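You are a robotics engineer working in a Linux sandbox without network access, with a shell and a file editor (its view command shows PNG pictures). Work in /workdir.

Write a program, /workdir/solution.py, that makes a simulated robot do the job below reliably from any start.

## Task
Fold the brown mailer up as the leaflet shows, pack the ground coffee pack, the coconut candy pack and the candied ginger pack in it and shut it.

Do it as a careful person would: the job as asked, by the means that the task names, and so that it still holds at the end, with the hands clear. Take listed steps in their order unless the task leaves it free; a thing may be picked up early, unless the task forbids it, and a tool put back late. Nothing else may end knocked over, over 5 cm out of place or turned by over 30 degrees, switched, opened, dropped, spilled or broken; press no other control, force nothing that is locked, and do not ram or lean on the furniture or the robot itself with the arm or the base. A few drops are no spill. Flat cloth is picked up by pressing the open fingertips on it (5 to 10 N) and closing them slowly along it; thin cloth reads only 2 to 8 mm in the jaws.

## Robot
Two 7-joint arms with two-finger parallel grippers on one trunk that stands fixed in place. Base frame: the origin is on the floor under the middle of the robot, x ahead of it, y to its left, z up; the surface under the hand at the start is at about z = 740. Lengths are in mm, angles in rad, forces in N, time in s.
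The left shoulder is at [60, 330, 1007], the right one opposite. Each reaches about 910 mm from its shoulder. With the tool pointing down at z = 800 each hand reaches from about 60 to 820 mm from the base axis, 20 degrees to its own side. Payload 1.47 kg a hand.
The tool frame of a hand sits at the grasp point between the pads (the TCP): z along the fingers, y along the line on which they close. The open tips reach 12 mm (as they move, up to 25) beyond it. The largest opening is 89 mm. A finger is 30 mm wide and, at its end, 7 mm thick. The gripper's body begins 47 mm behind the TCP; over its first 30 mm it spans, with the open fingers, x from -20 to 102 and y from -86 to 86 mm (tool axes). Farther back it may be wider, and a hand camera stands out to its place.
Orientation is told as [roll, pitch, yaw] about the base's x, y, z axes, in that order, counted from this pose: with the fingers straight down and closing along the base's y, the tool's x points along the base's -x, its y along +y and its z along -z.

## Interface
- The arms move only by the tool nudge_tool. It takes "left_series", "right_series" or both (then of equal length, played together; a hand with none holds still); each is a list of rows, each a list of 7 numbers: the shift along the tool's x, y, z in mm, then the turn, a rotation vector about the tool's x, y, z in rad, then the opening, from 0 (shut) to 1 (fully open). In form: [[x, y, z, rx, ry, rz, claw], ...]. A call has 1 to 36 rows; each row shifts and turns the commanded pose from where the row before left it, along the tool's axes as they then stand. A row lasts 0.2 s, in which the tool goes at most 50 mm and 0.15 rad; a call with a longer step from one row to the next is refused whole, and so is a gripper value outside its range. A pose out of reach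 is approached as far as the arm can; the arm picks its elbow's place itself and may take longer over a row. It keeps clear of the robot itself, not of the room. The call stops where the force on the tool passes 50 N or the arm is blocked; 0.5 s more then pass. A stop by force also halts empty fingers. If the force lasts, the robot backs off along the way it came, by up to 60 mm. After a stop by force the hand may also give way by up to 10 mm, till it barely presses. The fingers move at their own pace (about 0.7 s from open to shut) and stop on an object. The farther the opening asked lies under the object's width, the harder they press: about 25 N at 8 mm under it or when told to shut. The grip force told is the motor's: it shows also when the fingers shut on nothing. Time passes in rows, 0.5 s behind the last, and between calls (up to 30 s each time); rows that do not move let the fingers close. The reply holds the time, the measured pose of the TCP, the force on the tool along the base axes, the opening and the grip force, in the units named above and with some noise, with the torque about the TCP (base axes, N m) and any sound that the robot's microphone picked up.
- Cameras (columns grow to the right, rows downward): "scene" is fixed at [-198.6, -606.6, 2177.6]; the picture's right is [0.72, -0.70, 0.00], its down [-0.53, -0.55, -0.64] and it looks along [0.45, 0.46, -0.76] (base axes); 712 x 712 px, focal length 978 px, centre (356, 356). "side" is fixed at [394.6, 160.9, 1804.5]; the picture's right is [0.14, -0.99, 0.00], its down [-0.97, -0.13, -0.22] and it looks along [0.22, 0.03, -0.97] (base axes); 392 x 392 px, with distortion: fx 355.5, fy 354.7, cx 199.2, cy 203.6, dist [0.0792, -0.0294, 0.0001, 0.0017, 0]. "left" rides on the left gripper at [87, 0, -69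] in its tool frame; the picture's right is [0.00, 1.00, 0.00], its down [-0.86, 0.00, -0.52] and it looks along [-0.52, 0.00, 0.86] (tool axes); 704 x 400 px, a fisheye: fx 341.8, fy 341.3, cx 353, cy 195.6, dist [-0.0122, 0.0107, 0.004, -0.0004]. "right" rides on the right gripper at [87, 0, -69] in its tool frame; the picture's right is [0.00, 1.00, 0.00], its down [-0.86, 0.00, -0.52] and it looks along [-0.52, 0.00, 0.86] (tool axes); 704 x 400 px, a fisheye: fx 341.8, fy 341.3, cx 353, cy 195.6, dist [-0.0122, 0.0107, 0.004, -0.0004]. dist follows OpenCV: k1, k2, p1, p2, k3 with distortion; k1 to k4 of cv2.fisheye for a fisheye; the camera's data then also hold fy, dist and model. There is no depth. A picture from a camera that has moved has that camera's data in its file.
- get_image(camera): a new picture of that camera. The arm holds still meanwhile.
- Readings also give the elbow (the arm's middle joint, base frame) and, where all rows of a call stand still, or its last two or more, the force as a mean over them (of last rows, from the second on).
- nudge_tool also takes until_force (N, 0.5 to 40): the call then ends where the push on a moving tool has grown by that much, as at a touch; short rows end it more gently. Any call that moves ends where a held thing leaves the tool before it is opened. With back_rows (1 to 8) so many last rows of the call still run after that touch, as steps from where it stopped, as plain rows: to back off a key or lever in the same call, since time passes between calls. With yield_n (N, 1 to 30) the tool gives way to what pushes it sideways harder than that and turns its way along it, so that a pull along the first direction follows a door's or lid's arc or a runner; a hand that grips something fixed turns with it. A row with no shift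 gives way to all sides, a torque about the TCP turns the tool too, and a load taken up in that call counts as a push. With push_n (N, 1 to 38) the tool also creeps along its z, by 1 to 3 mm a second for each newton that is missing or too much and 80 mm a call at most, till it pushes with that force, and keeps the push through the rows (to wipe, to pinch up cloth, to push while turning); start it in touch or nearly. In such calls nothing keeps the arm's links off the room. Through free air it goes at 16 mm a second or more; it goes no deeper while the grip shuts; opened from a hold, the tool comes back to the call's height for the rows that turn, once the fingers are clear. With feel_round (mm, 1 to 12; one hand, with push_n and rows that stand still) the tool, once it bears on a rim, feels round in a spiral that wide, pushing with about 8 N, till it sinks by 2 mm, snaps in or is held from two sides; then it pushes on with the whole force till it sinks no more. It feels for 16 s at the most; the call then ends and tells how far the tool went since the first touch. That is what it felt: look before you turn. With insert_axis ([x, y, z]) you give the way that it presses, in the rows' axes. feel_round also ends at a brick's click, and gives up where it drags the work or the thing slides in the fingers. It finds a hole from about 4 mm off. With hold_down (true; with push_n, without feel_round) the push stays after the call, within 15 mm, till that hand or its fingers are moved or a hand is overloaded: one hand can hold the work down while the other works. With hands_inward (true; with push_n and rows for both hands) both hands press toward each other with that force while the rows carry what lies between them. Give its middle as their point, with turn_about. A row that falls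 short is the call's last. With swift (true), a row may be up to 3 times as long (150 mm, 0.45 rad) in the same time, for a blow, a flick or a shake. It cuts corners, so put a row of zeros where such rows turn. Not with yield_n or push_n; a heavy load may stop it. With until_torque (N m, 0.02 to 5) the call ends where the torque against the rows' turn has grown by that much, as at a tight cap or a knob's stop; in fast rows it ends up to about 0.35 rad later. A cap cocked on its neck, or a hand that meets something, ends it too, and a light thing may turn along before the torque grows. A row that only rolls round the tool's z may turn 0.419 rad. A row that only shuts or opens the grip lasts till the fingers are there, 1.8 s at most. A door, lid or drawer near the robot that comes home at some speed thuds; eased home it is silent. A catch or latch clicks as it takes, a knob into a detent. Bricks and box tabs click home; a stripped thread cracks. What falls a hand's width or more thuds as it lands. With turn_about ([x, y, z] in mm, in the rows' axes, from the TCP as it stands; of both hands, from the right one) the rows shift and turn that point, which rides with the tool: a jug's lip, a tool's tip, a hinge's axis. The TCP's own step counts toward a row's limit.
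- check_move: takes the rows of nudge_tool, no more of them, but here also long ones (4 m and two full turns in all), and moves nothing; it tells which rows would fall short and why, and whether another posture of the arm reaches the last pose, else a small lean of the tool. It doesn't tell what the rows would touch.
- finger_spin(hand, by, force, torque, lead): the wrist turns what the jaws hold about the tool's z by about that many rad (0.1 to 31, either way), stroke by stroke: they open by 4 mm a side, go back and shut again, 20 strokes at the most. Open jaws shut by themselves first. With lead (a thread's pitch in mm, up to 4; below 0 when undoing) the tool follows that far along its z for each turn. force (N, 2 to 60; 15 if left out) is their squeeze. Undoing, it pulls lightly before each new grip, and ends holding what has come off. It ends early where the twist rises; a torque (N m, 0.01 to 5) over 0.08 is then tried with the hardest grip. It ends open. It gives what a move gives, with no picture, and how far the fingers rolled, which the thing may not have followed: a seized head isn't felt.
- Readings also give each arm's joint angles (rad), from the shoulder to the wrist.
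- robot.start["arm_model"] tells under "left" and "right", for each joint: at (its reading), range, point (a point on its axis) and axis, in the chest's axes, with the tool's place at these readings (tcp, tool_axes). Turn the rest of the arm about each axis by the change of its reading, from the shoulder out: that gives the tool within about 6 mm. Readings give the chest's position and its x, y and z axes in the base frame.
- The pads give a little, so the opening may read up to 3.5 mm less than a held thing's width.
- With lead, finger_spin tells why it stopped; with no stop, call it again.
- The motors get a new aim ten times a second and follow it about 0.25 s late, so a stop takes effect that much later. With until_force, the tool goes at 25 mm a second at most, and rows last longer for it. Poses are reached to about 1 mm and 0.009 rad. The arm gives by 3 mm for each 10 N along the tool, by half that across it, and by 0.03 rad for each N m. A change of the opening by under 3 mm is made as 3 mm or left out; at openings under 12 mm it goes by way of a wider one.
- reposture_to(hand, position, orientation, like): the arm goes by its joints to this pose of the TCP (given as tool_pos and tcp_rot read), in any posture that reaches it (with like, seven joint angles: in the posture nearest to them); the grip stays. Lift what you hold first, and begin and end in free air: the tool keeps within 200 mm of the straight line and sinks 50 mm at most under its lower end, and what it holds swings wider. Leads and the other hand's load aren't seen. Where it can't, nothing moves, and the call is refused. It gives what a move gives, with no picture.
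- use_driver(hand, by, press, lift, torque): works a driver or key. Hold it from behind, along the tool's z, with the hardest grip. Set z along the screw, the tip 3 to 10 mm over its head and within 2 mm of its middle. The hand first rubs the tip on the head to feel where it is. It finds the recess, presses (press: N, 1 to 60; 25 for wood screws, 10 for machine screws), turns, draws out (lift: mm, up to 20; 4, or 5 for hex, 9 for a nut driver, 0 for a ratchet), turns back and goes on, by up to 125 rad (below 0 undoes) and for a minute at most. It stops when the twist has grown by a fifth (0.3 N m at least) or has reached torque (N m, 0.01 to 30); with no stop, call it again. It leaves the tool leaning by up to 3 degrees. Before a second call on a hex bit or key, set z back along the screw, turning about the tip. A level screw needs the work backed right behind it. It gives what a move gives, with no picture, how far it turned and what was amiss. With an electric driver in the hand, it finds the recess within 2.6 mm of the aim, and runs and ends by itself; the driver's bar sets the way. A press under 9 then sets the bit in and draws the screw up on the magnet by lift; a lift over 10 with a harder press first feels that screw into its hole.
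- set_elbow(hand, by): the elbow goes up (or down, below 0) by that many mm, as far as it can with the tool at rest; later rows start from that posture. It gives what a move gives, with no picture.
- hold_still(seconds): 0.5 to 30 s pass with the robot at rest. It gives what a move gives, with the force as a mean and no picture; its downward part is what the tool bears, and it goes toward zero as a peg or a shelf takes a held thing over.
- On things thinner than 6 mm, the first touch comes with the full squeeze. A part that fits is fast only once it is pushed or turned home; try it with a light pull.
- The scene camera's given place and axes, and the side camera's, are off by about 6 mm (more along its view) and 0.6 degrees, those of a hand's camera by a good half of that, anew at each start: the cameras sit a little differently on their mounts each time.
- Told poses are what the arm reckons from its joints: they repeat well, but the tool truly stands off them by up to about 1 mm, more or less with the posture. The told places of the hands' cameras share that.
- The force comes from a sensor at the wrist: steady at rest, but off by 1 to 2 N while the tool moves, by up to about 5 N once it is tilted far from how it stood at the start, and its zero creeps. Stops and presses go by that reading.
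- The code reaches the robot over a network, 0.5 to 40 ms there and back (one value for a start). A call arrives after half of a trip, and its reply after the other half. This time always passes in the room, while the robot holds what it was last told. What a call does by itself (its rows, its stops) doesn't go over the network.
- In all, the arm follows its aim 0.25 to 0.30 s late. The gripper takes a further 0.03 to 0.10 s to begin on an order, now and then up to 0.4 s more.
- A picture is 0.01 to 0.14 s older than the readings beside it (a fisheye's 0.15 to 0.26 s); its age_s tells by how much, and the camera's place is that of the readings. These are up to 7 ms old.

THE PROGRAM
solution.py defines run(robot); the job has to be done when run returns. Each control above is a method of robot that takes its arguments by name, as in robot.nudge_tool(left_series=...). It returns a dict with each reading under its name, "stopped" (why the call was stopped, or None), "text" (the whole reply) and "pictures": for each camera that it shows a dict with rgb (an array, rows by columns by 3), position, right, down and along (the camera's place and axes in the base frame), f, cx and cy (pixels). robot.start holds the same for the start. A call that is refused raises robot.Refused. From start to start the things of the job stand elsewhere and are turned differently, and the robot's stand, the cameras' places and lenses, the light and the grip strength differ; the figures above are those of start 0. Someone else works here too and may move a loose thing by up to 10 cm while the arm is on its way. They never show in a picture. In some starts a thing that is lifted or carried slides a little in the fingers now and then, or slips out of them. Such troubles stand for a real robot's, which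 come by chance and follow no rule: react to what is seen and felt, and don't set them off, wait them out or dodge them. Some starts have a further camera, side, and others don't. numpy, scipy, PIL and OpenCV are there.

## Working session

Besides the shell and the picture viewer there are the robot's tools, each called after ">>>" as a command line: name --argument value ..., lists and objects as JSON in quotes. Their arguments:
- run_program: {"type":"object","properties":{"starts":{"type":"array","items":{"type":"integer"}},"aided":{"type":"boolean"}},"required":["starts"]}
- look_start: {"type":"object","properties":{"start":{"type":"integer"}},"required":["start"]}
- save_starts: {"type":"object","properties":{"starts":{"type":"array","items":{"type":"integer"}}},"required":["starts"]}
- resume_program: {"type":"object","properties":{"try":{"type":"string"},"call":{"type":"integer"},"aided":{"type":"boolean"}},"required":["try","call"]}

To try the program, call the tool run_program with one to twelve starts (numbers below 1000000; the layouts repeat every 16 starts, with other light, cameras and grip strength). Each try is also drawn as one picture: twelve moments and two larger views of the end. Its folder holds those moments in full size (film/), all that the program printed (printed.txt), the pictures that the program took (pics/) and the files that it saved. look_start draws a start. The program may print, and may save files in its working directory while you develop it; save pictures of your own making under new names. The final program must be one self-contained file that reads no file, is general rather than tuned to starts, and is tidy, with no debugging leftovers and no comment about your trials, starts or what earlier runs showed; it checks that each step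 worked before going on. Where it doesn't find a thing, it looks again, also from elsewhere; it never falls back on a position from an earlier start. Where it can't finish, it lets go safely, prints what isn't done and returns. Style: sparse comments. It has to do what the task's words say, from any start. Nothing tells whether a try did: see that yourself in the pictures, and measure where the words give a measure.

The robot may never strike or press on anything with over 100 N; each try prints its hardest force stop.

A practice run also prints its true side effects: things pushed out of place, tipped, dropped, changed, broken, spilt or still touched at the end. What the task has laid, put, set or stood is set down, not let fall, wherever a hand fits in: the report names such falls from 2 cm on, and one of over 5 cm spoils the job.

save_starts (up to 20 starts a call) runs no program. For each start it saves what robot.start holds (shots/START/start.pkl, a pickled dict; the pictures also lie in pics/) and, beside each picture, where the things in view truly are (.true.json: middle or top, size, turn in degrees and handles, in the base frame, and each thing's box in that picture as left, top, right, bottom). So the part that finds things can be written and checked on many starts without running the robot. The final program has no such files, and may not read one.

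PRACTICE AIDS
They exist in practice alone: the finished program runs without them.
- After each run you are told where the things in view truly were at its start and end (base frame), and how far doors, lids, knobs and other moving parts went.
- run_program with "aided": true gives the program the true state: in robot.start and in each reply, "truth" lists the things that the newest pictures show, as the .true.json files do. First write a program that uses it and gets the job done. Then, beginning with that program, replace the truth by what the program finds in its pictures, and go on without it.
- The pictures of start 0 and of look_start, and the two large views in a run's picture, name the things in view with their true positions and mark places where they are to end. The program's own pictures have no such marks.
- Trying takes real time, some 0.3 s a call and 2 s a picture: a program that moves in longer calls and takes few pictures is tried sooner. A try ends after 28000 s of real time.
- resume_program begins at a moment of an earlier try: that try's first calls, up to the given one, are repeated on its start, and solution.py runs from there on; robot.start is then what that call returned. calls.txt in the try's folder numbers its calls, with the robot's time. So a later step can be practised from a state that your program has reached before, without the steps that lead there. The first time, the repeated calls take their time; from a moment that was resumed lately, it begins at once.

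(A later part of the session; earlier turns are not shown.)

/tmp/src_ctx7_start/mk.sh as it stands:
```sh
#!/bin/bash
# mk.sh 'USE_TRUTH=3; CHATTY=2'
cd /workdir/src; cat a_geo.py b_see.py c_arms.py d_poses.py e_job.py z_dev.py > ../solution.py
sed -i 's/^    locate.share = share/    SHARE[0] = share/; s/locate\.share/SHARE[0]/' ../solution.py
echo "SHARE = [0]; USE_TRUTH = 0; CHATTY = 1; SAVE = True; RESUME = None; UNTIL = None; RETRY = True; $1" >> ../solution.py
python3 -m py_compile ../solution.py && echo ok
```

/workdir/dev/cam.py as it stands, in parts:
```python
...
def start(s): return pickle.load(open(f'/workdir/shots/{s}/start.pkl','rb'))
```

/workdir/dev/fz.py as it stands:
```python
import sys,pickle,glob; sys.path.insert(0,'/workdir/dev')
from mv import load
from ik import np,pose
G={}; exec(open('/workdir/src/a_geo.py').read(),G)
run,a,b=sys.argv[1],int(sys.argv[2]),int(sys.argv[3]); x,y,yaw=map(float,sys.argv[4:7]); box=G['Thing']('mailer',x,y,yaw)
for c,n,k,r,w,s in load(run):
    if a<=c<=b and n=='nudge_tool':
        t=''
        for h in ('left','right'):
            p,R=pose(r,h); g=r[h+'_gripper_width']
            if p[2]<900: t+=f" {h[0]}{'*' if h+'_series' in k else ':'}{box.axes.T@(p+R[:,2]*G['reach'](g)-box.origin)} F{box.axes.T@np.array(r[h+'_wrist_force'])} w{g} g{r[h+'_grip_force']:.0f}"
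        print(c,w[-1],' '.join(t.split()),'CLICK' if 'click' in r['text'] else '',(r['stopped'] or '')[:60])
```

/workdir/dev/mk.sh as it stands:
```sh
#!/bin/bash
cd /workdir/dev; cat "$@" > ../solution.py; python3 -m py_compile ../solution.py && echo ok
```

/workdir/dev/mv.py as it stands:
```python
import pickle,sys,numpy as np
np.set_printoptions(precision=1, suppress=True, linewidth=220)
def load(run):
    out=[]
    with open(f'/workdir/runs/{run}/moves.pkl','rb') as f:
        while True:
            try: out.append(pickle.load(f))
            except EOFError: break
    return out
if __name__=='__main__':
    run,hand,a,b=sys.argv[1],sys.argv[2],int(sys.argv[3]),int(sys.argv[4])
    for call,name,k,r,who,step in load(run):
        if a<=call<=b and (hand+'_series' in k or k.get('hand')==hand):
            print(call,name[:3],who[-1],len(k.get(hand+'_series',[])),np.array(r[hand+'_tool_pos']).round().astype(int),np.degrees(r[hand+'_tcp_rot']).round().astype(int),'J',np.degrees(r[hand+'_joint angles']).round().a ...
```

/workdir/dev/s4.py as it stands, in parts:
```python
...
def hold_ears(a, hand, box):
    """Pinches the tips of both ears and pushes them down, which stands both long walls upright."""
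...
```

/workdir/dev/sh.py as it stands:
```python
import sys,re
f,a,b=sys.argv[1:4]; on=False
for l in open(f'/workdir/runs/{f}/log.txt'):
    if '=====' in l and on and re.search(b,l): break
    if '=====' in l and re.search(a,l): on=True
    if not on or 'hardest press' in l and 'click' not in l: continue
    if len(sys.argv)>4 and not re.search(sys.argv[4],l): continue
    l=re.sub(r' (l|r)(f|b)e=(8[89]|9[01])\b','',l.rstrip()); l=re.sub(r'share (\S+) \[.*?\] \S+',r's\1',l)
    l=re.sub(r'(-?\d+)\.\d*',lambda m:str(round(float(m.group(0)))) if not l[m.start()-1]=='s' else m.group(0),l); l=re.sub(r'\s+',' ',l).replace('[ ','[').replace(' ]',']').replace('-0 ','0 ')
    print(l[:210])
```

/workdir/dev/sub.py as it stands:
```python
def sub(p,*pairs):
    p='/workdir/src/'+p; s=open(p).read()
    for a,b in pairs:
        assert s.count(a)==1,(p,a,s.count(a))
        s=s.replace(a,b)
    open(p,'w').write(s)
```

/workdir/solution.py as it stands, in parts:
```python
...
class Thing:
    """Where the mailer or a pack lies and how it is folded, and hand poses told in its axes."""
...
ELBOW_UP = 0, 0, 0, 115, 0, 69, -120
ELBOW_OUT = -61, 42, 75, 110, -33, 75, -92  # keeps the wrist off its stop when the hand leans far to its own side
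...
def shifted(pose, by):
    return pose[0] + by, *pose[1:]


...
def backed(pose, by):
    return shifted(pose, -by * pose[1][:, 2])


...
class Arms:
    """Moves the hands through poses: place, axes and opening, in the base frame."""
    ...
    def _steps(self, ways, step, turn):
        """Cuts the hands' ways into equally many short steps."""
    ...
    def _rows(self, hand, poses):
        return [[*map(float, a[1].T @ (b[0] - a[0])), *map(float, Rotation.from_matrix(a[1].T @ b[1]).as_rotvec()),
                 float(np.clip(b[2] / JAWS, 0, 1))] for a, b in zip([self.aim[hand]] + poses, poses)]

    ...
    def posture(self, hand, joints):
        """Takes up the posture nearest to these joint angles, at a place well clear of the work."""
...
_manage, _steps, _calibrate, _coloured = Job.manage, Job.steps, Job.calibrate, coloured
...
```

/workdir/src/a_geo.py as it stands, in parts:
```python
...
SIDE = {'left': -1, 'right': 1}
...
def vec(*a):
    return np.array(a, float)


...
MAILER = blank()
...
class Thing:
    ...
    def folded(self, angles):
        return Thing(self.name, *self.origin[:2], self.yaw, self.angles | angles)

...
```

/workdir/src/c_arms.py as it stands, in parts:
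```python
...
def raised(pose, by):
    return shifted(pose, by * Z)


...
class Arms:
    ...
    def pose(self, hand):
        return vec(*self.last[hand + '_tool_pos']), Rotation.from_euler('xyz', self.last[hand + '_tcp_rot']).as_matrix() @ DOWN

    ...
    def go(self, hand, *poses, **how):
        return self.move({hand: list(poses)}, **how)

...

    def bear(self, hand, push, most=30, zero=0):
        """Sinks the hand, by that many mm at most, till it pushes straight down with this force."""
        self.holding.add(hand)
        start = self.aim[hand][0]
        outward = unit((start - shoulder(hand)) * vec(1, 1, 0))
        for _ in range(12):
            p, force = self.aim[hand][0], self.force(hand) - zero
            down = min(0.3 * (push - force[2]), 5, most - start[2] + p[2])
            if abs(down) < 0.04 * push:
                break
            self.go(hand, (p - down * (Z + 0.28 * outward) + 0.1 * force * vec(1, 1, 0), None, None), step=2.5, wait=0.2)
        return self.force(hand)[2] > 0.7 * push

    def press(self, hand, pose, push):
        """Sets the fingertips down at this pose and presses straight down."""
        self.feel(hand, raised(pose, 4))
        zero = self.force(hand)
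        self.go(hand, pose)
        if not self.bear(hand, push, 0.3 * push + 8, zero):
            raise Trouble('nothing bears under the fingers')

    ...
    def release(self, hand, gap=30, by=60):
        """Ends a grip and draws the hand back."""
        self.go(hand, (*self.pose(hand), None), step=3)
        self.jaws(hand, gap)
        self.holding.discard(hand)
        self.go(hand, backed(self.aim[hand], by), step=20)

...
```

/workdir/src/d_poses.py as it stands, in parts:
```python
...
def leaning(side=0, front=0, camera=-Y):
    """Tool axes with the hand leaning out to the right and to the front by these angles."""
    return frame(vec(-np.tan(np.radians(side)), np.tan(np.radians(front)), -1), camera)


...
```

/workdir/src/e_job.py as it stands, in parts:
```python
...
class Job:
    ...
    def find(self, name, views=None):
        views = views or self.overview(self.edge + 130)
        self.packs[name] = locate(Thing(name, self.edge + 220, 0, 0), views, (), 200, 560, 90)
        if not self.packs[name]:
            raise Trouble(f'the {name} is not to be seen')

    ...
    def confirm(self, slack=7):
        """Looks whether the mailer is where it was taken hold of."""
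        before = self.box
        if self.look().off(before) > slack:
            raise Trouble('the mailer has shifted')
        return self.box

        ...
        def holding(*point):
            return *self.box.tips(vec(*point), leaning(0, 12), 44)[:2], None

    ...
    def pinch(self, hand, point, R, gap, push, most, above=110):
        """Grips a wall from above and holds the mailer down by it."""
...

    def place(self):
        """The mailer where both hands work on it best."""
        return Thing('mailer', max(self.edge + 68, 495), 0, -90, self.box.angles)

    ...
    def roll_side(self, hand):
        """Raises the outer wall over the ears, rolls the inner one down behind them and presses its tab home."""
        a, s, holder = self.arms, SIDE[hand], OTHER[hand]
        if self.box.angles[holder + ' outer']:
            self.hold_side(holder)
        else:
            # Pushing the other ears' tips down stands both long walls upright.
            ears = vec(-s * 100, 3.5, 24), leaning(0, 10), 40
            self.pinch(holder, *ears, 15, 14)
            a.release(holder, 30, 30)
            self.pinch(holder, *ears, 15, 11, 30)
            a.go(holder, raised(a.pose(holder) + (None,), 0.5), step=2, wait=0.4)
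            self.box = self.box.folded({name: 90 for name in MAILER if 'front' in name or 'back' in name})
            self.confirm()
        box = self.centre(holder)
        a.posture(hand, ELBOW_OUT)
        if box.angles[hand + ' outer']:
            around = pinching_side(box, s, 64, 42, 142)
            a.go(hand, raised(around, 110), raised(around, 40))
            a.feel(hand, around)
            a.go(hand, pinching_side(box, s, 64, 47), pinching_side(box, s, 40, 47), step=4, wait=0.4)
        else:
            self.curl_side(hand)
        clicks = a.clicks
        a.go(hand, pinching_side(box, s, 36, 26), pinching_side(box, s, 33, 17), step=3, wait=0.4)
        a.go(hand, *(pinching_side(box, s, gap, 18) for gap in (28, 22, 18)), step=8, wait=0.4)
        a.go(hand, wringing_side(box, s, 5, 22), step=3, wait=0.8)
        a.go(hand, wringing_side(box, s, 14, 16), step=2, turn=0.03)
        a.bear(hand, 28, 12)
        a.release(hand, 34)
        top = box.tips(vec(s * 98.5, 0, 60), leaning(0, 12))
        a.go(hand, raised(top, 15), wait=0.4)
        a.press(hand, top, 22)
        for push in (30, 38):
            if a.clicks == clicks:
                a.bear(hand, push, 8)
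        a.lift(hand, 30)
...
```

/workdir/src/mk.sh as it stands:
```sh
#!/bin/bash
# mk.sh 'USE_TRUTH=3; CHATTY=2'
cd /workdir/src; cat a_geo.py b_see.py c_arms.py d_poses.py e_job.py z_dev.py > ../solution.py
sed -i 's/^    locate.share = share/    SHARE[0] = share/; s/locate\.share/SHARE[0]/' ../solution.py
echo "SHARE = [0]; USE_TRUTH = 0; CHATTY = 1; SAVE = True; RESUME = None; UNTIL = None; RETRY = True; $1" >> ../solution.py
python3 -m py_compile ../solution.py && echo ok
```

```bash
cd /workdir; python3 dev/sh.py 052_start4 "left side" "zzz"; python3 dev/fz.py 052_start4 308 340 490 10 -90
```

```text
[310] ===== fold the left side t=526 edge 427 clicks 0
[312] pinch:947 t=530 r:[100 4 25] F[0 0 -1] w40
[322] pinch:947 t=542 r:[100 4 24] F[0 0 -1] w40
[329] roll_side:1049 t=549 r:[100 4 25] F[-1 0 -1] w3 | [488, 22, 742] -88 0 f=82 b=72
[332] look1 mailer x1 s0.92 f=90 b=75 l=-3 ERR [0 -1] 0 TRUE f=82 b=72 tilt 0
[335] centre:964 t=552 r:[119 6 24] F[0 0 0] w3 | [495, 1, 742] -90 0 f=82 b=72
[338] look2 mailer x1 s0.92 f=90 b=75 l=-3 ERR [1 0] 0 TRUE f=82 b=72 tilt 0
[339] reposture left [-83 28 96 108 -29 77 -99] t 559
[342] curl_side:1087 t=563 l:[-239 -36 10] F[1 0 1] w0 r:[99 3 24] F[0 0 -1] w3
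[346] curl_side:1090 t=567 l:[-210 -36 9] F[1 0 1] w0 r:[103 2 26] F[-1 0 0] w3 | [495, -1, 759] -90 9 f=82 b=72 ro=7
[350] curl_side:1092 t=575 l:[-110 -3 96] F[0 0 1] w0 r:[99 3 25] F[0 0 -1] w3 | [497, 1, 744] -91 1 lo=86 lt=6 li=6
[354] curl_side:1093 t=584 l:[-77 -3 60] F[-2 -1 8] w0 r:[100 2 24] F[2 1 -1] w3 | [496, -3, 742] -90 0 lfe=120 lbe=109 lo=93 lt=67 li=25 rfe=93 rbe=93
[357] curl_side:1094 t=589 l:[-89 -3 64] F[1 0 2] w61 r:[99 3 24] F[-1 0 0] w3 | [495, 1, 742] -90 0 lo=85 lt=71 li=25
[360] curl_side:1096 t=591 l:[-90 -3 31] F[1 0 4] w38 r:[99 3 24] F[-1 0 -1] w3 | [495, 2, 742] -90 0 lo=88 lt=56 li=83
[363] roll_side:1062 t=593 l:[-88 -2 20] F[0 0 8] w33 r:[100 3 24] F[0 0 0] w3 | [495, 0, 742] -90 0 lo=89 lt=48 li=101
[366] roll_side:1063 t=595 l:[-95 -3 19] F[3 0 4] w25 r:[98 2 24] F[-2 -1 -1] w3 | [495, 3, 742] -90 0 lo=90 lt=44 li=114 rfe=87
[369] roll_side:1064 t=597 l:[-99 -3 23] F[4 1 3] w23 r:[98 2 24] F[-3 -2 -1] w4 | [495, 6, 744] -90 1 lo=90 lt=45 li=117 rfe=85 rbe=85
[372] roll_side:1065 t=599 l:[-104 -2 18] F[1 1 4] w21 r:[99 2 24] F[-1 -1 0] w3 | [496, 3, 742] -90 0 lo=90 lt=51 li=124 rfe=87 rbe=87
[378] stop: stopped in row 3 (left hand): the held thing left the tool; the commanded pose is now the
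[382] press:542 t=611 l:[-98 0 64] F[1 0 1] w0 r:[99 3 24] F[0 0 -1] w3
[393] TROUBLE the tab did not click ['roll_side:1076']
[396] truth [495 2] -90 f=82 b=72 lbe=87 lo=53 lt=35 li=73 [('cof', -417, 3, 11, 12), ('coc', 423, -3, 11, 27), ('gin', 423, 102, 11, 12)]
311 pinch:946 r*[88.1 -2.7 66.5] F[-0.6 0.1 -0.7] w40.0 g0  
312 feel:521 r*[87.2 4.8 25.2] F[-0.4 -0.1 -0.6] w40.0 g0  
313 jaws:525 r*[87.1 4.9 24.6] F[-0.8 -0.1 -0.4] w3.2 g25  
314 bear:537 r*[86.7 5.2 24.6] F[-0. -2.7 8.3] w2.8 g25  
315 bear:537 r*[86.3 5.2 24.5] F[ 0.4 -2.1 11. ] w3.2 g25  
316 bear:537 r*[86.4 5.2 24.5] F[-0.6 -0.9 11.7] w2.8 g25  
317 bear:537 r*[86.4 5.2 24.5] F[-0.2 -1.8 13.8] w2.8 g25  
318 release:557 r*[86.8 5.3 24.5] F[-0.7 0. 0. ] w2.8 g25  
319 jaws:525 r*[86.8 5.3 24.3] F[-0.7 -0.1 -0.4] w29.9 g0  
320 release:560 r*[87. -0. 53.6] F[-0.3 -0.1 -1. ] w29.9 g0  
321 pinch:946 r*[87. -0.4 54.3] F[-0.2 0.1 -1. ] w40.0 g0  
322 feel:521 r*[86.9 4.7 24.2] F[-0.5 0.1 -0.8] w40.0 g0  
323 jaws:525 r*[86.9 4.7 23.7] F[-0.8 0.1 -0.8] w3.2 g25  
324 bear:537 r*[86.7 5. 23.7] F[-0.6 -1.2 5.6] w3.2 g26  
325 bear:537 r*[86.3 4.7 24. ] F[ 0.3 -1.7 10.5] w2.8 g25  
326 bear:537 r*[86.3 4.8 23.9] F[-0.2 -1.7 13.2] w2.8 g25  
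327 roll_side:1049 r*[86.9 4.6 24.6] F[-0.9 -0.2 -0.8] w3.2 g25  
330 views:757 r:[87. 4.6 24.7] F[-0.5 -0.3 -0.8] w3.2 g25  
331 views:762 r:[86.9 4.6 24.7] F[-0.6 0. -0.7] w3.2 g25  
333 centre:964 r*[108.1 8.5 24.4] F[-0.1 -0.3 -0.2] w3.2 g25  
336 views:757 r:[107.5 8.5 24.5] F[-0.4 -0.4 -0.6] w3.2 g25  
337 views:762 r:[108. 8.6 24.4] F[-0.2 -0.3 -0.6] w3.2 g25  
339 posture:513 r:[107.8 8.5 24.4] F[-1. -0.1 -0.7] w3.2 g25  
```

```bash
cd /workdir
python3 - <<'E'
import sys; sys.path.insert(0,'/workdir/dev')
from sub import sub
sub('e_job.py',('''            # Pushing the other ears' tips down stands both long walls upright.
            ears = vec(-s * 100, 3.5, 24), leaning(0, 10), 40
            self.pinch(holder, *ears, 15, 14)
            a.release(holder, 30, 30)
            self.pinch(holder, *ears, 15, 11, 30)
            a.go(holder, raised(a.pose(holder) + (None,), 0.5), step=2, wait=0.4)
            self.box = self.box.folded({name: 90 for name in MAILER if 'front' in name or 'back' in name})
            self.confirm()
''','''            self.hold_ears(holder)
'''),('''    def place(self):
''','''    def hold_ears(self, hand):
        """Grips two ears by their tips and drags them down, which stands the long walls upright, a degree to the mm.
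        A first go brings both walls to the same lean."""
        a, tips = self.arms, vec(SIDE[hand] * 100, 3.5, 25)
        self.pinch(hand, tips + 2 * Z, leaning(0, 10), 40, 27, 20)
        a.release(hand, 30, 15)
        self.pinch(hand, tips, leaning(0, 10), 30, 27, 12.5, 5)
        a.go(hand, (*a.pose(hand), None), step=3)
        self.box = self.box.folded({name: 90 for name in MAILER if 'front' in name or 'back' in name})
        self.confirm()

    def place(self):
'''))
E
src/mk.sh "USE_TRUTH=8; CHATTY=2; RETRY=False; RESUME='/workdir/runs/051_start4/state0308.pkl'; UNTIL='put the coffee pack in'"
```

```text
ok
```

>>> resume_program --try "051_start4" --call 308 --aided true

```text
start 4: the program ran to its end; ended at 624 s after 87 calls; force stops 0; side effects: sh box right front ear is still touched; sh box right back ear is still touched; picture: runs/053_start4/film.png
truly, at the start (base frame, mm): brown mailer middle [544.0, 13.0, 741.0], turned -63.0 degrees; ground coffee pack middle [581.0, 308.0, 751.0], turned 102.0 degrees; brown mailer inside top [548.0, 14.0, 743.0], turned -63.0 degrees; coconut candy pack middle [591.0, -294.0, 751.0], turned -63.0 degrees; candied ginger pack middle [718.0, -229.0, 751.0], turned -77.0 degrees; brown mailer left inner wall middle [460.0, 182.0, 741.0], turned to 0.0 degrees (shut 90.0, open 0.0); brown mailer left wall top middle [473.0, 156.0, 741.0], turned to 0.0 degrees (shut 90.0, open 0.0); brown mailer left outer wall middle [486.0, 129.0, 741.0], turned to -0.0 degrees (shut 90.0, open 0.0); brown mailer left back ear middle [558.0, 156.0, 741.0], turned to 0.0 degrees (shut 90.0, open 0.0); brown mailer left front ear middle [421.0, 88.0, 741.0], turned to -0.0 degrees (shut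 90.0, open 0.0); brown mailer right front ear middle [530.0, -131.0, 741.0], turned to -0.0 degrees (shut 90.0, open 0.0); brown mailer left lid wing middle [633.0, 181.0, 741.0], turned to 0.0 degrees (shut 90.0, open 0.0); brown mailer right inner wall middle [629.0, -156.0, 741.0], turned to 0.0 degrees (shut 90.0, open 0.0); brown mailer right wall top middle [616.0, -130.0, 741.0], turned to 0.0 degrees (shut 90.0, open 0.0); brown mailer right outer wall middle [602.0, -104.0, 741.0], turned to -0.0 degrees (shut 90.0, open 0.0); brown mailer front wall middle [475.0, -22.0, 741.0], turned to 0.0 degrees (shut 90.0, open 0.0)
truly, at the end (base frame, mm): brown mailer middle [495.0, 1.0, 742.0], turned -90.0 degrees; ground coffee pack middle [497.0, 420.0, 751.0], turned 102.0 degrees; brown mailer inside top [499.0, 1.0, 744.0], turned -90.0 degrees; coconut candy pack middle [494.0, -422.0, 751.0], turned -63.0 degrees; candied ginger pack middle [600.0, -421.0, 751.0], turned -78.0 degrees; brown mailer right front ear middle [463.0, -99.0, 770.0], turned to 89.4 degrees (shut 90.0, open 0.0); brown mailer right back ear middle [530.0, -99.0, 771.0], turned to 89.3 degrees (shut 90.0, open 0.0); brown mailer right outer wall middle [496.0, -129.0, 743.0], turned to 1.0 degrees (shut 90.0, open 0.0); brown mailer left inner wall middle [495.0, 112.0, 798.0], turned to 71.2 degrees (shut 90.0, open 0.0); brown mailer right wall top middle [496.0, -159.0, 743.0], turned to 0.6 degrees (shut 90.0, open 0.0); brown mailer left lid wing middle [566.0, 113.0, 844.0], turned to 0.1 degrees (shut 90.0, open 0.0); brown mailer left wall top middle [495.0, 136.0, 788.0], turned to 39.4 degrees (shut 90.0, open 0.0); brown mailer left front ear middle [463.0, 102.0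, 770.0], turned to 87.7 degrees (shut 90.0, open 0.0); brown mailer right lid wing middle [566.0, -110.0, 844.0], turned to 1.3 degrees (shut 90.0, open 0.0); brown mailer left back ear middle [530.0, 102.0, 771.0], turned to 87.0 degrees (shut 90.0, open 0.0); brown mailer left outer wall middle [495.0, 121.0, 763.0], turned to 53.0 degrees (shut 90.0, open 0.0)
truly, parts that move: brown mailer left inner wall turns from 90 (shut) to 0 (open) degrees: 0 at the start, 0 to 123 on the way, 71.2 at the end; brown mailer left wall top turns from 90 (shut) to 0 (open) degrees: 0 at the start, 0 to 74.4 on the way, 39.4 at the end; brown mailer left outer wall turns from 90 (shut) to 0 (open) degrees: -0 at the start, -0 to 92.8 on the way, 53 at the end; brown mailer left back ear turns from 90 (shut) to 0 (open) degrees: 0 at the start, 0 to 106.4 on the way, 87 at the end; brown mailer left front ear turns from 90 (shut) to 0 (open) degrees: -0 at the start, -0 to 115.2 on the way, 87.7 at the end; brown mailer right front ear turns from 90 (shut) to 0 (open) degrees: -0 at the start, -0 to 92.4 on the way, 89.4 at the end; brown mailer left lid wing turns from 90 (shut) to 0 (open) degrees: 0 at the start, 0 to 0.1 on the way, 0.1 at the end; brown mailer right inner wall turns from 90 (shut) to 0 (open) degrees: 0 at the start, 0 to 0.1 on the way, 0.1 at the end
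```

```bash
cd /workdir; python3 dev/sh.py 053_start4 "left side" "zzz"; python3 dev/fz.py 053_start4 308 335 488 22 -88
```

```text
[310] ===== fold the left side t=526 edge 427 clicks 0
[312] pinch:947 t=530 r:[101 4 27] F[0 0 0] w40
[324] pinch:947 t=546 r:[100 3 25] F[0 0 0] w30
[331] hold_ears:964 t=553 r:[100 3 25] F[0 0 0] w3 | [489, 22, 742] -88 0 f=83 b=75
[334] look1 mailer x1 s0.92 f=90 b=78 ERR [0 -1] 0 TRUE f=83 b=75 tilt 0
[337] centre:975 t=556 r:[120 4 25] F[0 0 -1] w3 | [495, 1, 742] -90 0 f=83 b=75
[340] look2 mailer x1 s0.93 f=90 b=78 ERR [0 0] 0 TRUE f=83 b=75 tilt 0
[341] reposture left [-82 28 95 108 -29 77 -99] t 563
[344] curl_side:1091 t=567 l:[-241 -34 9] F[1 0 1] w0 r:[99 2 25] F[0 0 0] w3
[348] curl_side:1094 t=571 l:[-210 -35 8] F[1 0 1] w0 r:[104 2 25] F[-1 0 0] w3 | [494, -1, 757] -90 8 f=83 b=75 ro=8
[352] curl_side:1096 t=579 l:[-111 -3 95] F[0 0 1] w0 r:[99 2 25] F[0 0 1] w3 | [497, 1, 742] -91 1 lo=86 lt=6 li=6
[356] curl_side:1097 t=588 l:[-78 -2 58] F[-1 -1 8] w0 r:[100 3 25] F[2 1 -1] w3 | [496, -2, 742] -91 0 lfe=115 lbe=106 lo=93 lt=69 li=29 rfe=92 rbe=93
[359] curl_side:1098 t=593 l:[-90 -3 62] F[1 0 2] w60 r:[99 2 25] F[-1 -1 0] w3 | [495, 1, 742] -90 0 lbe=87 lo=82 lt=74 li=26
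[362] curl_side:1100 t=595 l:[-91 -3 29] F[2 0 2] w38 r:[99 2 25] F[-1 -1 2] w3 | [495, 2, 742] -90 0 lo=88 lt=60 li=81
[365] roll_side:1066 t=597 l:[-89 -2 16] F[1 0 3] w33 r:[99 2 25] F[-1 0 0] w3 | [495, 1, 742] -90 0 lo=89 lt=57 li=94
[368] roll_side:1067 t=599 l:[-96 -2 17] F[2 0 1] w21 r:[99 2 25] F[-1 0 0] w3 | [495, 3, 742] -90 0 lo=89 lt=53 li=111
[371] roll_side:1068 t=601 l:[-101 -2 22] F[0 0 2] w10 r:[99 2 25] F[0 0 0] w3 | [495, 2, 745] -90 2 lo=90 lt=56 li=123
[374] roll_side:1069 t=603 l:[-103 0 18] F[-2 1 7] w16 r:[99 2 24] F[0 0 -1] w3 | [496, 1, 744] -91 1 lo=90 lt=57 li=122
[382] press:542 t=613 l:[-99 0 63] F[1 0 1] w0 r:[99 2 25] F[0 0 -1] w3
[392] TROUBLE the tab did not click ['roll_side:1080']
[395] truth [495 1] -90 f=83 b=75 lbe=87 lo=53 lt=39 li=71 [('cof', -418, 3, 11, 12), ('coc', 423, -3, 11, 27), ('gin', 422, 102, 11, 12)]
311 pinch:946 r*[100.2 -4.7 68.5] F[-0.7 0.5 -0.8] w40.0 g0  
312 feel:521 r*[100.1 3.4 27.4] F[-0.5 -0.1 -0.1] w40.0 g0  
313 jaws:525 r*[100.1 3.6 26.9] F[-0.5 -0.3 0. ] w3.2 g26  
314 bear:537 r*[99.8 3.6 26.9] F[-0.4 -1.5 6.1] w3.2 g25  
315 bear:537 r*[98.8 3.6 26.9] F[ 0.3 -2.9 15.9] w3.2 g25  
316 bear:537 r*[98.5 3.8 26.6] F[-0.2 -3.5 19.3] w3.2 g25  
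317 bear:537 r*[98. 4.3 25.4] F[-0.1 -2.6 20.5] w3.2 g25  
318 bear:537 r*[98.2 4.6 24.4] F[-0.1 -1.3 20.4] w3.2 g25  
319 bear:537 r*[98.7 4.8 22.3] F[-0.4 0.4 19.2] w3.2 g25  
320 release:557 r*[98.3 5.2 22.3] F[-0.4 -0.2 -0.7] w2.8 g25  
321 jaws:525 r*[99. 4.9 22.3] F[-0.3 0.3 -0.9] w29.9 g0  
322 release:560 r*[98.8 1.7 36.9] F[-0.4 0.1 -1.1] w29.9 g0  
323 pinch:946 r*[98.4 2.4 30.7] F[-0.3 0.3 -0.7] w29.9 g0  
324 feel:521 r*[99.6 2.5 24.6] F[-0.3 0.3 -0.5] w29.9 g0  
325 jaws:525 r*[99.5 2.5 24.9] F[-0.7 0. -0.3] w3.2 g25  
326 bear:537 r*[99. 2.9 24.9] F[-0.1 -2. 8.1] w3.2 g25  
327 bear:537 r*[98.4 2.9 24.9] F[ 0. -2.1 15.3] w3.2 g26  
328 bear:537 r*[98.4 2.9 24.7] F[-0.2 -2.4 18. ] w3.2 g25  
329 hold_ears:964 r*[98.9 2.9 24.7] F[-0.5 0.2 0.2] w2.8 g25  
332 views:757 r:[98.9 3. 24.7] F[-0.3 0.1 -0.3] w2.8 g25  
333 views:762 r:[98.8 3. 24.7] F[-0.4 0.1 -0.7] w2.8 g25  
335 centre:975 r*[120.8 5. 24.8] F[-0.1 0.2 -0.9] w2.8 g25  
```

```bash
cd /workdir; python3 - <<'E'
import sys; sys.path.insert(0,'/workdir/dev')
from sub import sub
sub('c_arms.py',('''        start = self.aim[hand][0]
        outward''','''        start = self.pose(hand)[0]
        outward'''),('''        for _ in range(12):
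            p, force = self.aim[hand][0], self.force(hand) - zero
            down = min(0.3 * (push - force[2]), 5, most - start[2] + p[2])
''','''        for _ in range(16):
            p, force = self.aim[hand][0], self.force(hand) - zero
            down = min(0.3 * (push - force[2]), 5, most - start[2] + self.pose(hand)[0][2])
'''),('self.bear(hand, push, 0.3 * push + 8, zero)','self.bear(hand, push, 8, zero)'),('def bear(self, hand, push, most=30, zero=0)','def bear(self, hand, push, most, zero=0)'))
sub('e_job.py',('leaning(0, 10), 40, 27, 20)','leaning(0, 10), 40, 30, 14)'),('leaning(0, 10), 30, 27, 12.5, 5)','leaning(0, 10), 30, 30, 7.5, 5)'),('a.bear(hand, 28, 12)','a.bear(hand, 25, 7)'))
E
src/mk.sh "USE_TRUTH=8; CHATTY=2; RETRY=False; RESUME='/workdir/runs/051_start4/state0308.pkl'; UNTIL='put the coffee pack in'"
```

```text
ok
```

>>> resume_program --try "051_start4" --call 308 --aided true

```text
start 4: the program ran to its end; ended at 728 s after 169 calls; force stops 0; side effects: none; picture: runs/054_start4/film.png
truly, at the start (base frame, mm): brown mailer middle [544.0, 13.0, 741.0], turned -63.0 degrees; ground coffee pack middle [581.0, 308.0, 751.0], turned 102.0 degrees; brown mailer inside top [548.0, 14.0, 743.0], turned -63.0 degrees; coconut candy pack middle [591.0, -294.0, 751.0], turned -63.0 degrees; candied ginger pack middle [718.0, -229.0, 751.0], turned -77.0 degrees; brown mailer left inner wall middle [460.0, 182.0, 741.0], turned to 0.0 degrees (shut 90.0, open 0.0); brown mailer left wall top middle [473.0, 156.0, 741.0], turned to 0.0 degrees (shut 90.0, open 0.0); brown mailer left outer wall middle [486.0, 129.0, 741.0], turned to -0.0 degrees (shut 90.0, open 0.0); brown mailer left back ear middle [558.0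, 156.0, 741.0], turned to 0.0 degrees (shut 90.0, open 0.0); brown mailer left front ear middle [421.0, 88.0, 741.0], turned to -0.0 degrees (shut 90.0, open 0.0); brown mailer right front ear middle [530.0, -131.0, 741.0], turned to -0.0 degrees (shut 90.0, open 0.0); brown mailer left lid wing middle [633.0, 181.0, 741.0], turned to 0.0 degrees (shut 90.0, open 0.0); brown mailer right inner wall middle [629.0, -156.0, 741.0], turned to 0.0 degrees (shut 90.0, open 0.0); brown mailer right wall top middle [616.0, -130.0, 741.0], turned to 0.0 degrees (shut 90.0, open 0.0); brown mailer right outer wall middle [602.0, -104.0, 741.0], turned to -0.0 degrees (shut 90.0, open 0.0); brown mailer front wall middle [475.0, -22.0, 741.0], turned to 0.0 degrees (shut 90.0, open 0.0)
truly, at the end (base frame, mm): brown mailer middle [494.0, 0.0, 741.0], turned -90.0 degrees; ground coffee pack middle [497.0, 420.0, 751.0], turned 102.0 degrees; brown mailer inside top [498.0, 0.0, 743.0], turned -90.0 degrees; coconut candy pack middle [494.0, -422.0, 751.0], turned -63.0 degrees; candied ginger pack middle [600.0, -421.0, 751.0], turned -78.0 degrees; brown mailer right lid wing middle [545.0, -111.0, 845.0], turned to 1.3 degrees (shut 90.0, open 0.0); brown mailer left lid wing middle [545.0, 111.0, 845.0], turned to 0.1 degrees (shut 90.0, open 0.0); brown mailer right wall top middle [494.0, -100.0, 794.0], turned to 94.2 degrees (shut 90.0, open 0.0); brown mailer left wall top middle [493.0, 100.0, 794.0], turned to 92.6 degrees (shut 90.0, open 0.0); brown mailer tuck flap middle [546.0, 0.0, 917.0], turned to -0.0 degrees (shut 90.0, open 0.0); brown mailer right front ear middle [465.0, -100.0, 766.0], turned to 89.4 degrees (shut 90.0, open 0.0); brown mailer left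 front ear middle [464.0, 100.0, 766.0], turned to 89.4 degrees (shut 90.0, open 0.0); brown mailer right outer wall middle [494.0, -104.0, 768.0], turned to 89.5 degrees (shut 90.0, open 0.0); brown mailer left outer wall middle [493.0, 103.0, 768.0], turned to 89.5 degrees (shut 90.0, open 0.0); brown mailer right inner wall middle [494.0, -97.0, 768.0], turned to 85.0 degrees (shut 90.0, open 0.0); brown mailer left inner wall middle [493.0, 96.0, 769.0], turned to 86.7 degrees (shut 90.0, open 0.0)
truly, parts that move: brown mailer left inner wall turns from 90 (shut) to 0 (open) degrees: 0 at the start, 0 to 109.8 on the way, 86.7 at the end; brown mailer left wall top turns from 90 (shut) to 0 (open) degrees: 0 at the start, 0 to 98.5 on the way, 92.6 at the end; brown mailer left outer wall turns from 90 (shut) to 0 (open) degrees: -0 at the start, -0 to 90.5 on the way, 89.5 at the end; brown mailer left back ear turns from 90 (shut) to 0 (open) degrees: 0 at the start, 0 to 90 on the way, 89.4 at the end; brown mailer left front ear turns from 90 (shut) to 0 (open) degrees: -0 at the start, -0 to 90 on the way, 89.4 at the end; brown mailer right front ear turns from 90 (shut) to 0 (open) degrees: -0 at the start, -0 to 91.6 on the way, 89.4 at the end; brown mailer left lid wing turns from 90 (shut) to 0 (open) degrees: 0 at the start, 0 to 0.1 on the way, 0.1 at the end; brown mailer right inner wall turns from 90 (shut) to 0 (open) degrees: 0 at the start, 0 to 111.1 on the way, 85 at the end
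Not done: put the coffee pack in, put the coconut pack in, put the ginger pack in, fold the left wing, fold the right wing, crease the tuck flap, shut the lid
```

```bash
cd /workdir; python3 dev/sh.py 054_start4 "left side" "zzz"; python3 dev/fz.py 054_start4 313 340 488 22 -88
```

```text
[310] ===== fold the left side t=526 edge 427 clicks 0
[312] pinch:947 t=530 r:[101 4 27] F[0 0 0] w40
[328] pinch:947 t=549 r:[100 4 25] F[0 0 -1] w30
[337] hold_ears:964 t=558 r:[100 4 17] F[0 0 0] w3 | [489, 22, 742] -88 0 f=91 b=88
[340] look1 mailer x1 s0.85 f=90 b=89 ERR [1 -1] 0 TRUE f=91 b=88 tilt 0
[343] centre:975 t=561 r:[120 2 18] F[-1 0 0] w3 | [494, 1, 742] -90 0 f=91 b=88
[346] look2 mailer x1 s0.82 f=90 b=89 ERR [0 -1] 0 TRUE f=91 b=88 tilt 0
[347] reposture left [-82 29 96 108 -29 77 -99] t 568
[350] curl_side:1091 t=573 l:[-240 -35 10] F[1 0 1] w0 r:[98 2 17] F[-1 0 0] w3
[354] curl_side:1094 t=577 l:[-210 -35 10] F[1 0 1] w0 r:[102 2 18] F[-1 0 0] w3 | [494, -1, 758] -90 9 f=91 b=88 ro=8
[358] curl_side:1096 t=585 l:[-110 -2 96] F[0 0 1] w0 r:[99 2 18] F[0 1 0] w3 | [495, 1, 743] -91 1 lo=86 lt=6 li=6
[362] curl_side:1097 t=594 l:[-77 -4 56] F[0 0 3] w0 r:[98 2 17] F[0 0 -1] w3 | [495, 1, 742] -90 0 lo=90 lt=90 li=7
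[365] curl_side:1098 t=598 l:[-90 -3 63] F[1 0 2] w60 r:[99 2 17] F[-1 0 0] w3 | [495, 1, 742] -90 0 lo=83 lt=90 li=7
[368] curl_side:1100 t=601 l:[-91 -3 31] F[2 0 2] w38 r:[98 2 17] F[-2 -1 0] w3 | [495, 1, 742] -90 0 lo=87 lt=86 li=52
[371] roll_side:1066 t=603 l:[-88 -4 17] F[0 0 3] w33 r:[99 2 17] F[0 0 0] w3 | [495, 1, 742] -90 0 lo=90 lt=98 li=51
[374] roll_side:1067 t=605 l:[-95 -4 18] F[2 0 1] w22 r:[98 2 17] F[-1 0 0] w3 | [494, 1, 742] -90 1 lo=89 lt=90 li=73
[377] roll_side:1068 t=606 l:[-101 -3 23] F[-1 -1 4] w10 r:[99 3 17] F[1 1 0] w3 | [495, 1, 744] -90 2 lo=90 lt=70 li=110
[378] note: ['heard: click']
[380] roll_side:1069 t=608 l:[-103 -2 19] F[-3 -2 8] w16 r:[99 3 17] F[1 0 -1] w3 | [495, 0, 742] -90 0 lo=90 lt=84 li=96
[388] press:542 t=620 l:[-98 0 64] F[1 0 1] w0 r:[99 2 17] F[0 0 0] w3
[400] reposture left [-8 1 7 109 0 70 -122] t 637
[404] look3 mailer x2 s0.70 f=90 b=90 lo=86 lt=90 li=90 ERR [1 0] 0 TRUE f=91 b=88 lo=90 lt=94 li=85 rbe=86 tilt 0
[404] bend left outer 84 want 90 true 90 age 0
[407] truth [494 0] -90 f=91 b=88 lo=90 lt=94 li=85 rbe=86 [('cof', -420, 3, 11, 12), ('coc', 422, 0, 11, 27), ('gin', 421, 105, 11, 12)]
[407] ===== fold the right side t=639 edge 427 clicks 1
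[409] pinch:947 t=644 l:[-99 -15 33] F[1 0 1] w28
[416] look4 mailer x1 s0.90 f=90 b=89 lo=88 lt=90 li=90 ERR [1 2] 0 TRUE f=91 b=88 lo=90 lt=94 li=86 tilt 0
[417] reposture right [-83 28 96 108 -29 77 -99] t 655
[420] curl_side:1091 t=660 l:[-99 -15 33] F[0 -1 4] w10 r:[240 -36 10] F[0 0 -1] w0
[424] curl_side:1094 t=664 l:[-104 -15 33] F[1 0 3] w10 r:[210 -35 10] F[0 0 -1] w0 | [493, 1, 757] -90 9 f=91 b=88 lo=90 lt=94 li=86
[428] curl_side:1096 t=671 l:[-99 -14 33] F[0 0 3] w10 r:[109 -2 96] F[0 0 0] w0 | [494, 0, 742] -89 0 lo=90 lt=94 li=86 ro=87 rt=6 ri=6
[432] curl_side:1097 t=680 l:[-99 -14 33] F[0 -1 3] w10 r:[77 -3 56] F[0 0 2] w0 | [494, 0, 742] -90 0 lo=90 lt=94 li=86 ro=90 rt=92 ri=7
[435] curl_side:1098 t=685 l:[-99 -14 33] F[1 -1 3] w10 r:[90 -3 63] F[-1 -1 1] w60 | [494, -1, 742] -90 0 lo=90 lt=94 li=86 ro=79 rt=93 ri=8
[438] curl_side:1100 t=688 l:[-99 -14 33] F[1 -1 3] w10 r:[90 -3 30] F[-1 0 0] w38 | [494, -1, 742] -90 0 lo=90 lt=94 li=86 ro=87 rt=86 ri=51
[441] roll_side:1066 t=690 l:[-99 -14 33] F[-1 0 3] w10 r:[88 -3 17] F[0 0 2] w34 | [494, 0, 742] -90 0 lo=90 lt=94 li=86 ro=90 rt=99 ri=50
[444] roll_side:1067 t=692 l:[-99 -15 33] F[0 -1 3] w10 r:[95 -3 18] F[1 1 0] w21 | [494, 0, 742] -90 0 lo=90 lt=94 li=86 ro=89 rt=88 ri=76
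[447] roll_side:1068 t=694 l:[-100 -14 33] F[-2 -1 3] w10 r:[100 -3 23] F[3 0 3] w10 | [494, 0, 744] -90 1 lo=90 lt=94 li=86 ro=90 rt=69 ri=111
[448] note: ['heard: click']
[450] roll_side:1069 t=695 l:[-100 -14 33] F[-3 0 4] w10 r:[102 -2 19] F[4 0 6] w16 | [494, 1, 742] -90 0 lo=90 lt=94 li=87 ro=90 rt=82 ri=99
[458] press:542 t=706 l:[-99 -15 32] F[0 -1 3] w10 r:[98 0 64] F[0 0 0] w0
[470] reposture right [-5 1 4 109 0 70 -121] t 725
[474] look5 mailer x2 s0.87 f=90 b=90 lo=87 lt=90 li=90 ro=87 rt=90 ri=90 ERR [0 1] 0 TRUE f=90 b=89 lo=90 lt=93 li=87 ro=90 rt=94 ri=85 tilt 0
[474] bend right outer 90 want 90 true 90 age 0
[477] truth [494 0] -90 f=90 b=89 lo=90 lt=93 li=87 ro=90 rt=94 ri=85 [('cof', -420, 5, 11, 12), ('coc', 421, -1, 11, 27), ('gin', 421, 104, 11, 12)]
[477] ===== set the mailer straight t=728 edge 427 clicks 2
[477] ===== put the coffee pack in t=728 edge 427 clicks 2
313 jaws:525 r*[100.1 3.6 26.9] F[-0.5 -0.3 0. ] w3.2 g26  
314 bear:537 r*[99.8 3.6 26.9] F[-0.4 -1.5 6.1] w3.2 g25  
315 bear:537 r*[98.8 3.6 26.9] F[ 0.3 -2.9 15.9] w3.2 g25  
316 bear:537 r*[97.7 4. 26.1] F[ 0.1 -4.2 20.5] w3.2 g25  
317 bear:537 r*[98.6 4.6 24.4] F[-0.1 -1.6 20. ] w3.2 g25  
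318 bear:537 r*[99.3 4.4 20.4] F[ 0.1 1. 17.9] w3.2 g25  
319 bear:537 r*[99.1 4.4 17.3] F[-1.1 1.5 17.5] w2.8 g25  
320 bear:537 r*[99.1 4.4 17. ] F[ 0.4 -0. 23.7] w3.2 g25  
321 bear:537 r*[99.1 3.8 16.1] F[ 1. -1.5 26. ] w3.2 g25  
322 bear:537 r*[99.2 3.8 14.8] F[-0.6 0.4 25. ] w2.8 g26  
323 bear:537 r*[99.2 3.3 13.5] F[-0.8 0.6 24.6] w2.8 g25  
324 release:557 r*[99.4 3.9 14.1] F[-0.5 0.4 -0.9] w2.8 g26  
325 jaws:525 r*[99.2 3.6 13.6] F[-0.4 0.5 -0.7] w29.9 g0  
326 release:560 r*[99.1 0.3 27.7] F[-0.7 -0.2 -0.8] w29.9 g0  
327 pinch:946 r*[99. 2.4 30.2] F[-0.8 0. -1.2] w29.9 g0  
328 feel:521 r*[98.8 3.1 24.9] F[ 0.1 0.3 -0.9] w29.9 g0  
329 jaws:525 r*[98.9 3.2 25.3] F[-0.4 0. -0.8] w3.2 g25  
330 bear:537 r*[98.5 3.5 25.4] F[ 0.1 -2. 7.6] w2.8 g25  
331 bear:537 r*[98. 3.5 25.3] F[-0.1 -2.4 15.2] w3.2 g25  
332 bear:537 r*[97.6 3.9 23.9] F[ 0.3 -2. 19.5] w3.2 g25  
333 bear:537 r*[98.2 4.1 20.6] F[-0.1 -0.1 17.9] w2.8 g25  
334 bear:537 r*[98.4 3.9 17.6] F[ 0.1 0.9 17. ] w2.8 g24  
335 hold_ears:964 r*[98.8 3.5 17.4] F[-0.5 0.3 -0.3] w2.8 g25  
338 views:757 r:[98.9 3.6 17.4] F[-0.7 0.2 -0.8] w2.8 g24  
339 views:762 r:[98.7 3.6 17.3] F[-0.5 -0.1 -0.6] w2.8 g25  
```

```bash
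cd /workdir
sed -i 's/leaning(0, 10), 30, 30, 7.5, 5)/leaning(0, 10), 30, 30, 7, 5)/' src/e_job.py; grep -n "look\|truth" runs/051_start1/log.txt | sed -n '12,20p' | cut -c1-140; cat src/{a_geo,b_see,c_arms,d_poses}.py > solution.py; cat >> solution.py <<'E'

def run(robot):
    a = Arms(robot); a.holding.add('left')
    def fl(box, point, lean, deep=18):
        R = leaning(0, lean)
        return box.tips(point - 15 * R[:, 0] * np.sign(R[2, 0]) + deep * R[:, 2], R)
    def probe(tag):
        for x in (306, 312, 320):
          box = Thing('mailer', x, 0, -90)
          for lean in (30, 22):
            out = []
            for u in (-10, 35, 80):
                room = np.clip(x - 105 - 199, 4, 20)
                pose = fl(box, vec(u, -105 - room, 0), lean, 18 if lean == 30 else 24)
                way = a._steps({'right': [raised(backed(pose, 40), 90), backed(pose, 40), backed(pose, 30), backed(pose, 20), backed(pose, 10), pose, shifted(pose, vec(10, 0, 20))]}, 40, 0.13)['right']
                r = robot.check_move(right_series=a._rows('right', way))
                t = r['text']
                out.append('ok' if 'short' not in t or 'no row' in t else t[t.find('row'):][:110].replace('\n', ' '))
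            with open('log.txt', 'a') as f: print(tag, x, lean, len(way), out, file=f)
        with open('log.txt', 'a') as f: print(t, file=f)
    probe('asis')
    a.posture('right', ELBOW_UP); probe('up')
    a.posture('right', ELBOW_OUT); probe('out')
E
```

```text
30:[115] look12 mailer x1 share 0.93 [316.9  -0.4] -90.4  ERR [2.1 0.6] -0.4 TRUE  tilt 0
35:[132] look13 mailer x1 share 0.84 [314.5  -0.9] -89.6 b=29 ERR [-0.3  0.5] -0.1 TRUE b=29 tilt 0
38:[146] look14 mailer x2 share 0.93 [314.7  -1.7] -89.5 b=55 ERR [-0.3 -0.1] 0.1 TRUE  tilt 0
41:[152] look15 mailer x2 share 0.92 [314.9  -1.6] -89.5 b=55 ERR [-0.1  0.1] 0.0 TRUE  tilt 0
43:[163] look16 mailer x1 share 0.90 [315.1  -1.9] -89.6 b=54 ERR [-0.1  0.1] 0.0 TRUE b=54 tilt 0
46:[168]   truth [315.4  -2. ] -89.8 b=54 [('cof', -335, 107, 10, -1), ('coc', 416, -17, 10, -50), ('gin', 418, 82, 10, 56)]
47:[183] look17 mailer x2 share 0.92 [314.   -0.7] -89.6 b=54 ERR [ 0.  -0.1] -0.0 TRUE  tilt 0
48:[189] look18 mailer x2 share 0.93 [313.7  -1. ] -89.5 b=54 ERR [-0.3 -0.3] 0.0 TRUE  tilt 0
50:[200] look19 mailer x1 share 0.89 [313.9  -0.8] -89.6 b=54 ERR [-0.3 -0.2] -0.1 TRUE b=53 tilt 0
```

>>> resume_program --try "051_start1" --call 163 --aided true

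```text
start 1: the program ran to its end; ended at 255 s after 58 calls; force stops 0; side effects: sh box is still touched; picture: runs/055_start1/film.png
truly, at the start (base frame, mm): brown mailer middle [334.0, -13.0, 741.0], turned -78.0 degrees; ground coffee pack middle [422.0, 334.0, 751.0], turned 89.0 degrees; brown mailer inside top [338.0, -12.0, 743.0], turned -78.0 degrees; coconut candy pack middle [641.0, -224.0, 751.0], turned 40.0 degrees; candied ginger pack middle [380.0, -297.0, 751.0], turned -35.0 degrees; brown mailer left lid wing middle [463.0, 128.0, 741.0], turned to 0.0 degrees (shut 90.0, open 0.0); brown mailer left back ear middle [384.0, 123.0, 741.0], turned to 0.0 degrees (shut 90.0, open 0.0); brown mailer tuck flap middle [557.0, 34.0, 741.0], turned to -0.0 degrees (shut 90.0, open 0.0); brown mailer lid middle [485.0, 19.0, 741.0], turned to -0.0 degrees (shut 90.0, open 0.0); brown mailer left wall top middle [301.0, 144.0, 741.0], turned to 0.0 degrees (shut 90.0, open 0.0); brown mailer left inner wall middle [295.0, 172.0, 741.0], turned to 0.0 degrees (shut 90.0, open 0.0); brown mailer left outer wall middle [307.0, 114.0, 741.0], turned to -0.0 degrees (shut 90.0, open 0.0); brown mailer back wall middle [411.0, 3.0, 741.0], turned to -0.0 degrees (shut 90.0, open 0.0); leaflet middle [768.0, 57.0, 873.0], turned -89.0 degrees; brown mailer right inner wall middle [373.0, -198.0, 741.0], turned to 0.0 degrees (shut 90.0, open 0.0); brown mailer right wall top middle [367.0, -169.0, 741.0], turned to 0.0 degrees (shut 90.0, open 0.0)
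truly, at the end (base frame, mm): brown mailer middle [315.0, -2.0, 741.0], turned -90.0 degrees; ground coffee pack middle [422.0, 334.0, 751.0], turned 89.0 degrees; brown mailer inside top [319.0, -2.0, 743.0], turned -90.0 degrees; coconut candy pack middle [299.0, -419.0, 751.0], turned 40.0 degrees; candied ginger pack middle [399.0, -420.0, 751.0], turned -34.0 degrees; brown mailer back wall middle [383.0, -2.0, 763.0], turned to 53.8 degrees (shut 90.0, open 0.0); brown mailer front wall middle [238.0, -3.0, 742.0], turned to 1.3 degrees (shut 90.0, open 0.0); brown mailer left outer wall middle [314.0, 128.0, 742.0], turned to 0.7 degrees (shut 90.0, open 0.0); brown mailer left back ear middle [381.0, 121.0, 762.0], turned to 0.1 degrees (shut 90.0, open 0.0); brown mailer lid middle [427.0, -1.0, 825.0], turned to 1.1 degrees (shut 90.0, open 0.0); brown mailer left front ear middle [238.0, 120.0, 742.0], turned to 0.0 degrees (shut 90.0, open 0.0); brown mailer left wall top middle [314.0, 158.0, 742.0], turned to -0.0 degrees (shut 90.0, open 0.0); brown mailer left lid wing middle [426.0, 110.0, 826.0], turned to 0.1 degrees (shut 90.0, open 0.0); brown mailer right outer wall middle [316.0, -132.0, 742.0], turned to 0.7 degrees (shut 90.0, open 0.0); brown mailer right back ear middle [383.0, -124.0, 762.0], turned to 0.0 degrees (shut 90.0, open 0.0); brown mailer left inner wall middle [314.0, 187.0, 743.0], turned to -0.0 degrees (shut 90.0, open 0.0)
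truly, parts that move: brown mailer left lid wing turns from 90 (shut) to 0 (open) degrees: 0 at the start, 0 to 0.1 on the way, 0.1 at the end; brown mailer left back ear turns from 90 (shut) to 0 (open) degrees: 0 at the start, 0 to 0.1 on the way, 0.1 at the end; brown mailer tuck flap turns from 90 (shut) to 0 (open) degrees: -0 at the start, -0 to -0 on the way, 0 at the end; brown mailer lid turns from 90 (shut) to 0 (open) degrees: -0 at the start, -0 to 6.5 on the way, 1.1 at the end; brown mailer left wall top turns from 90 (shut) to 0 (open) degrees: 0 at the start, 0 to 0 on the way, -0 at the end; brown mailer left inner wall turns from 90 (shut) to 0 (open) degrees: 0 at the start, 0 to 0 on the way, -0 at the end; brown mailer left outer wall turns from 90 (shut) to 0 (open) degrees: -0 at the start, -0 to 2.2 on the way, 0.7 at the end; brown mailer back wall turns from 90 (shut) to 0 (open) degrees: -0 at the start, -0 to 105.4 on the way, 53.8 at the end
```

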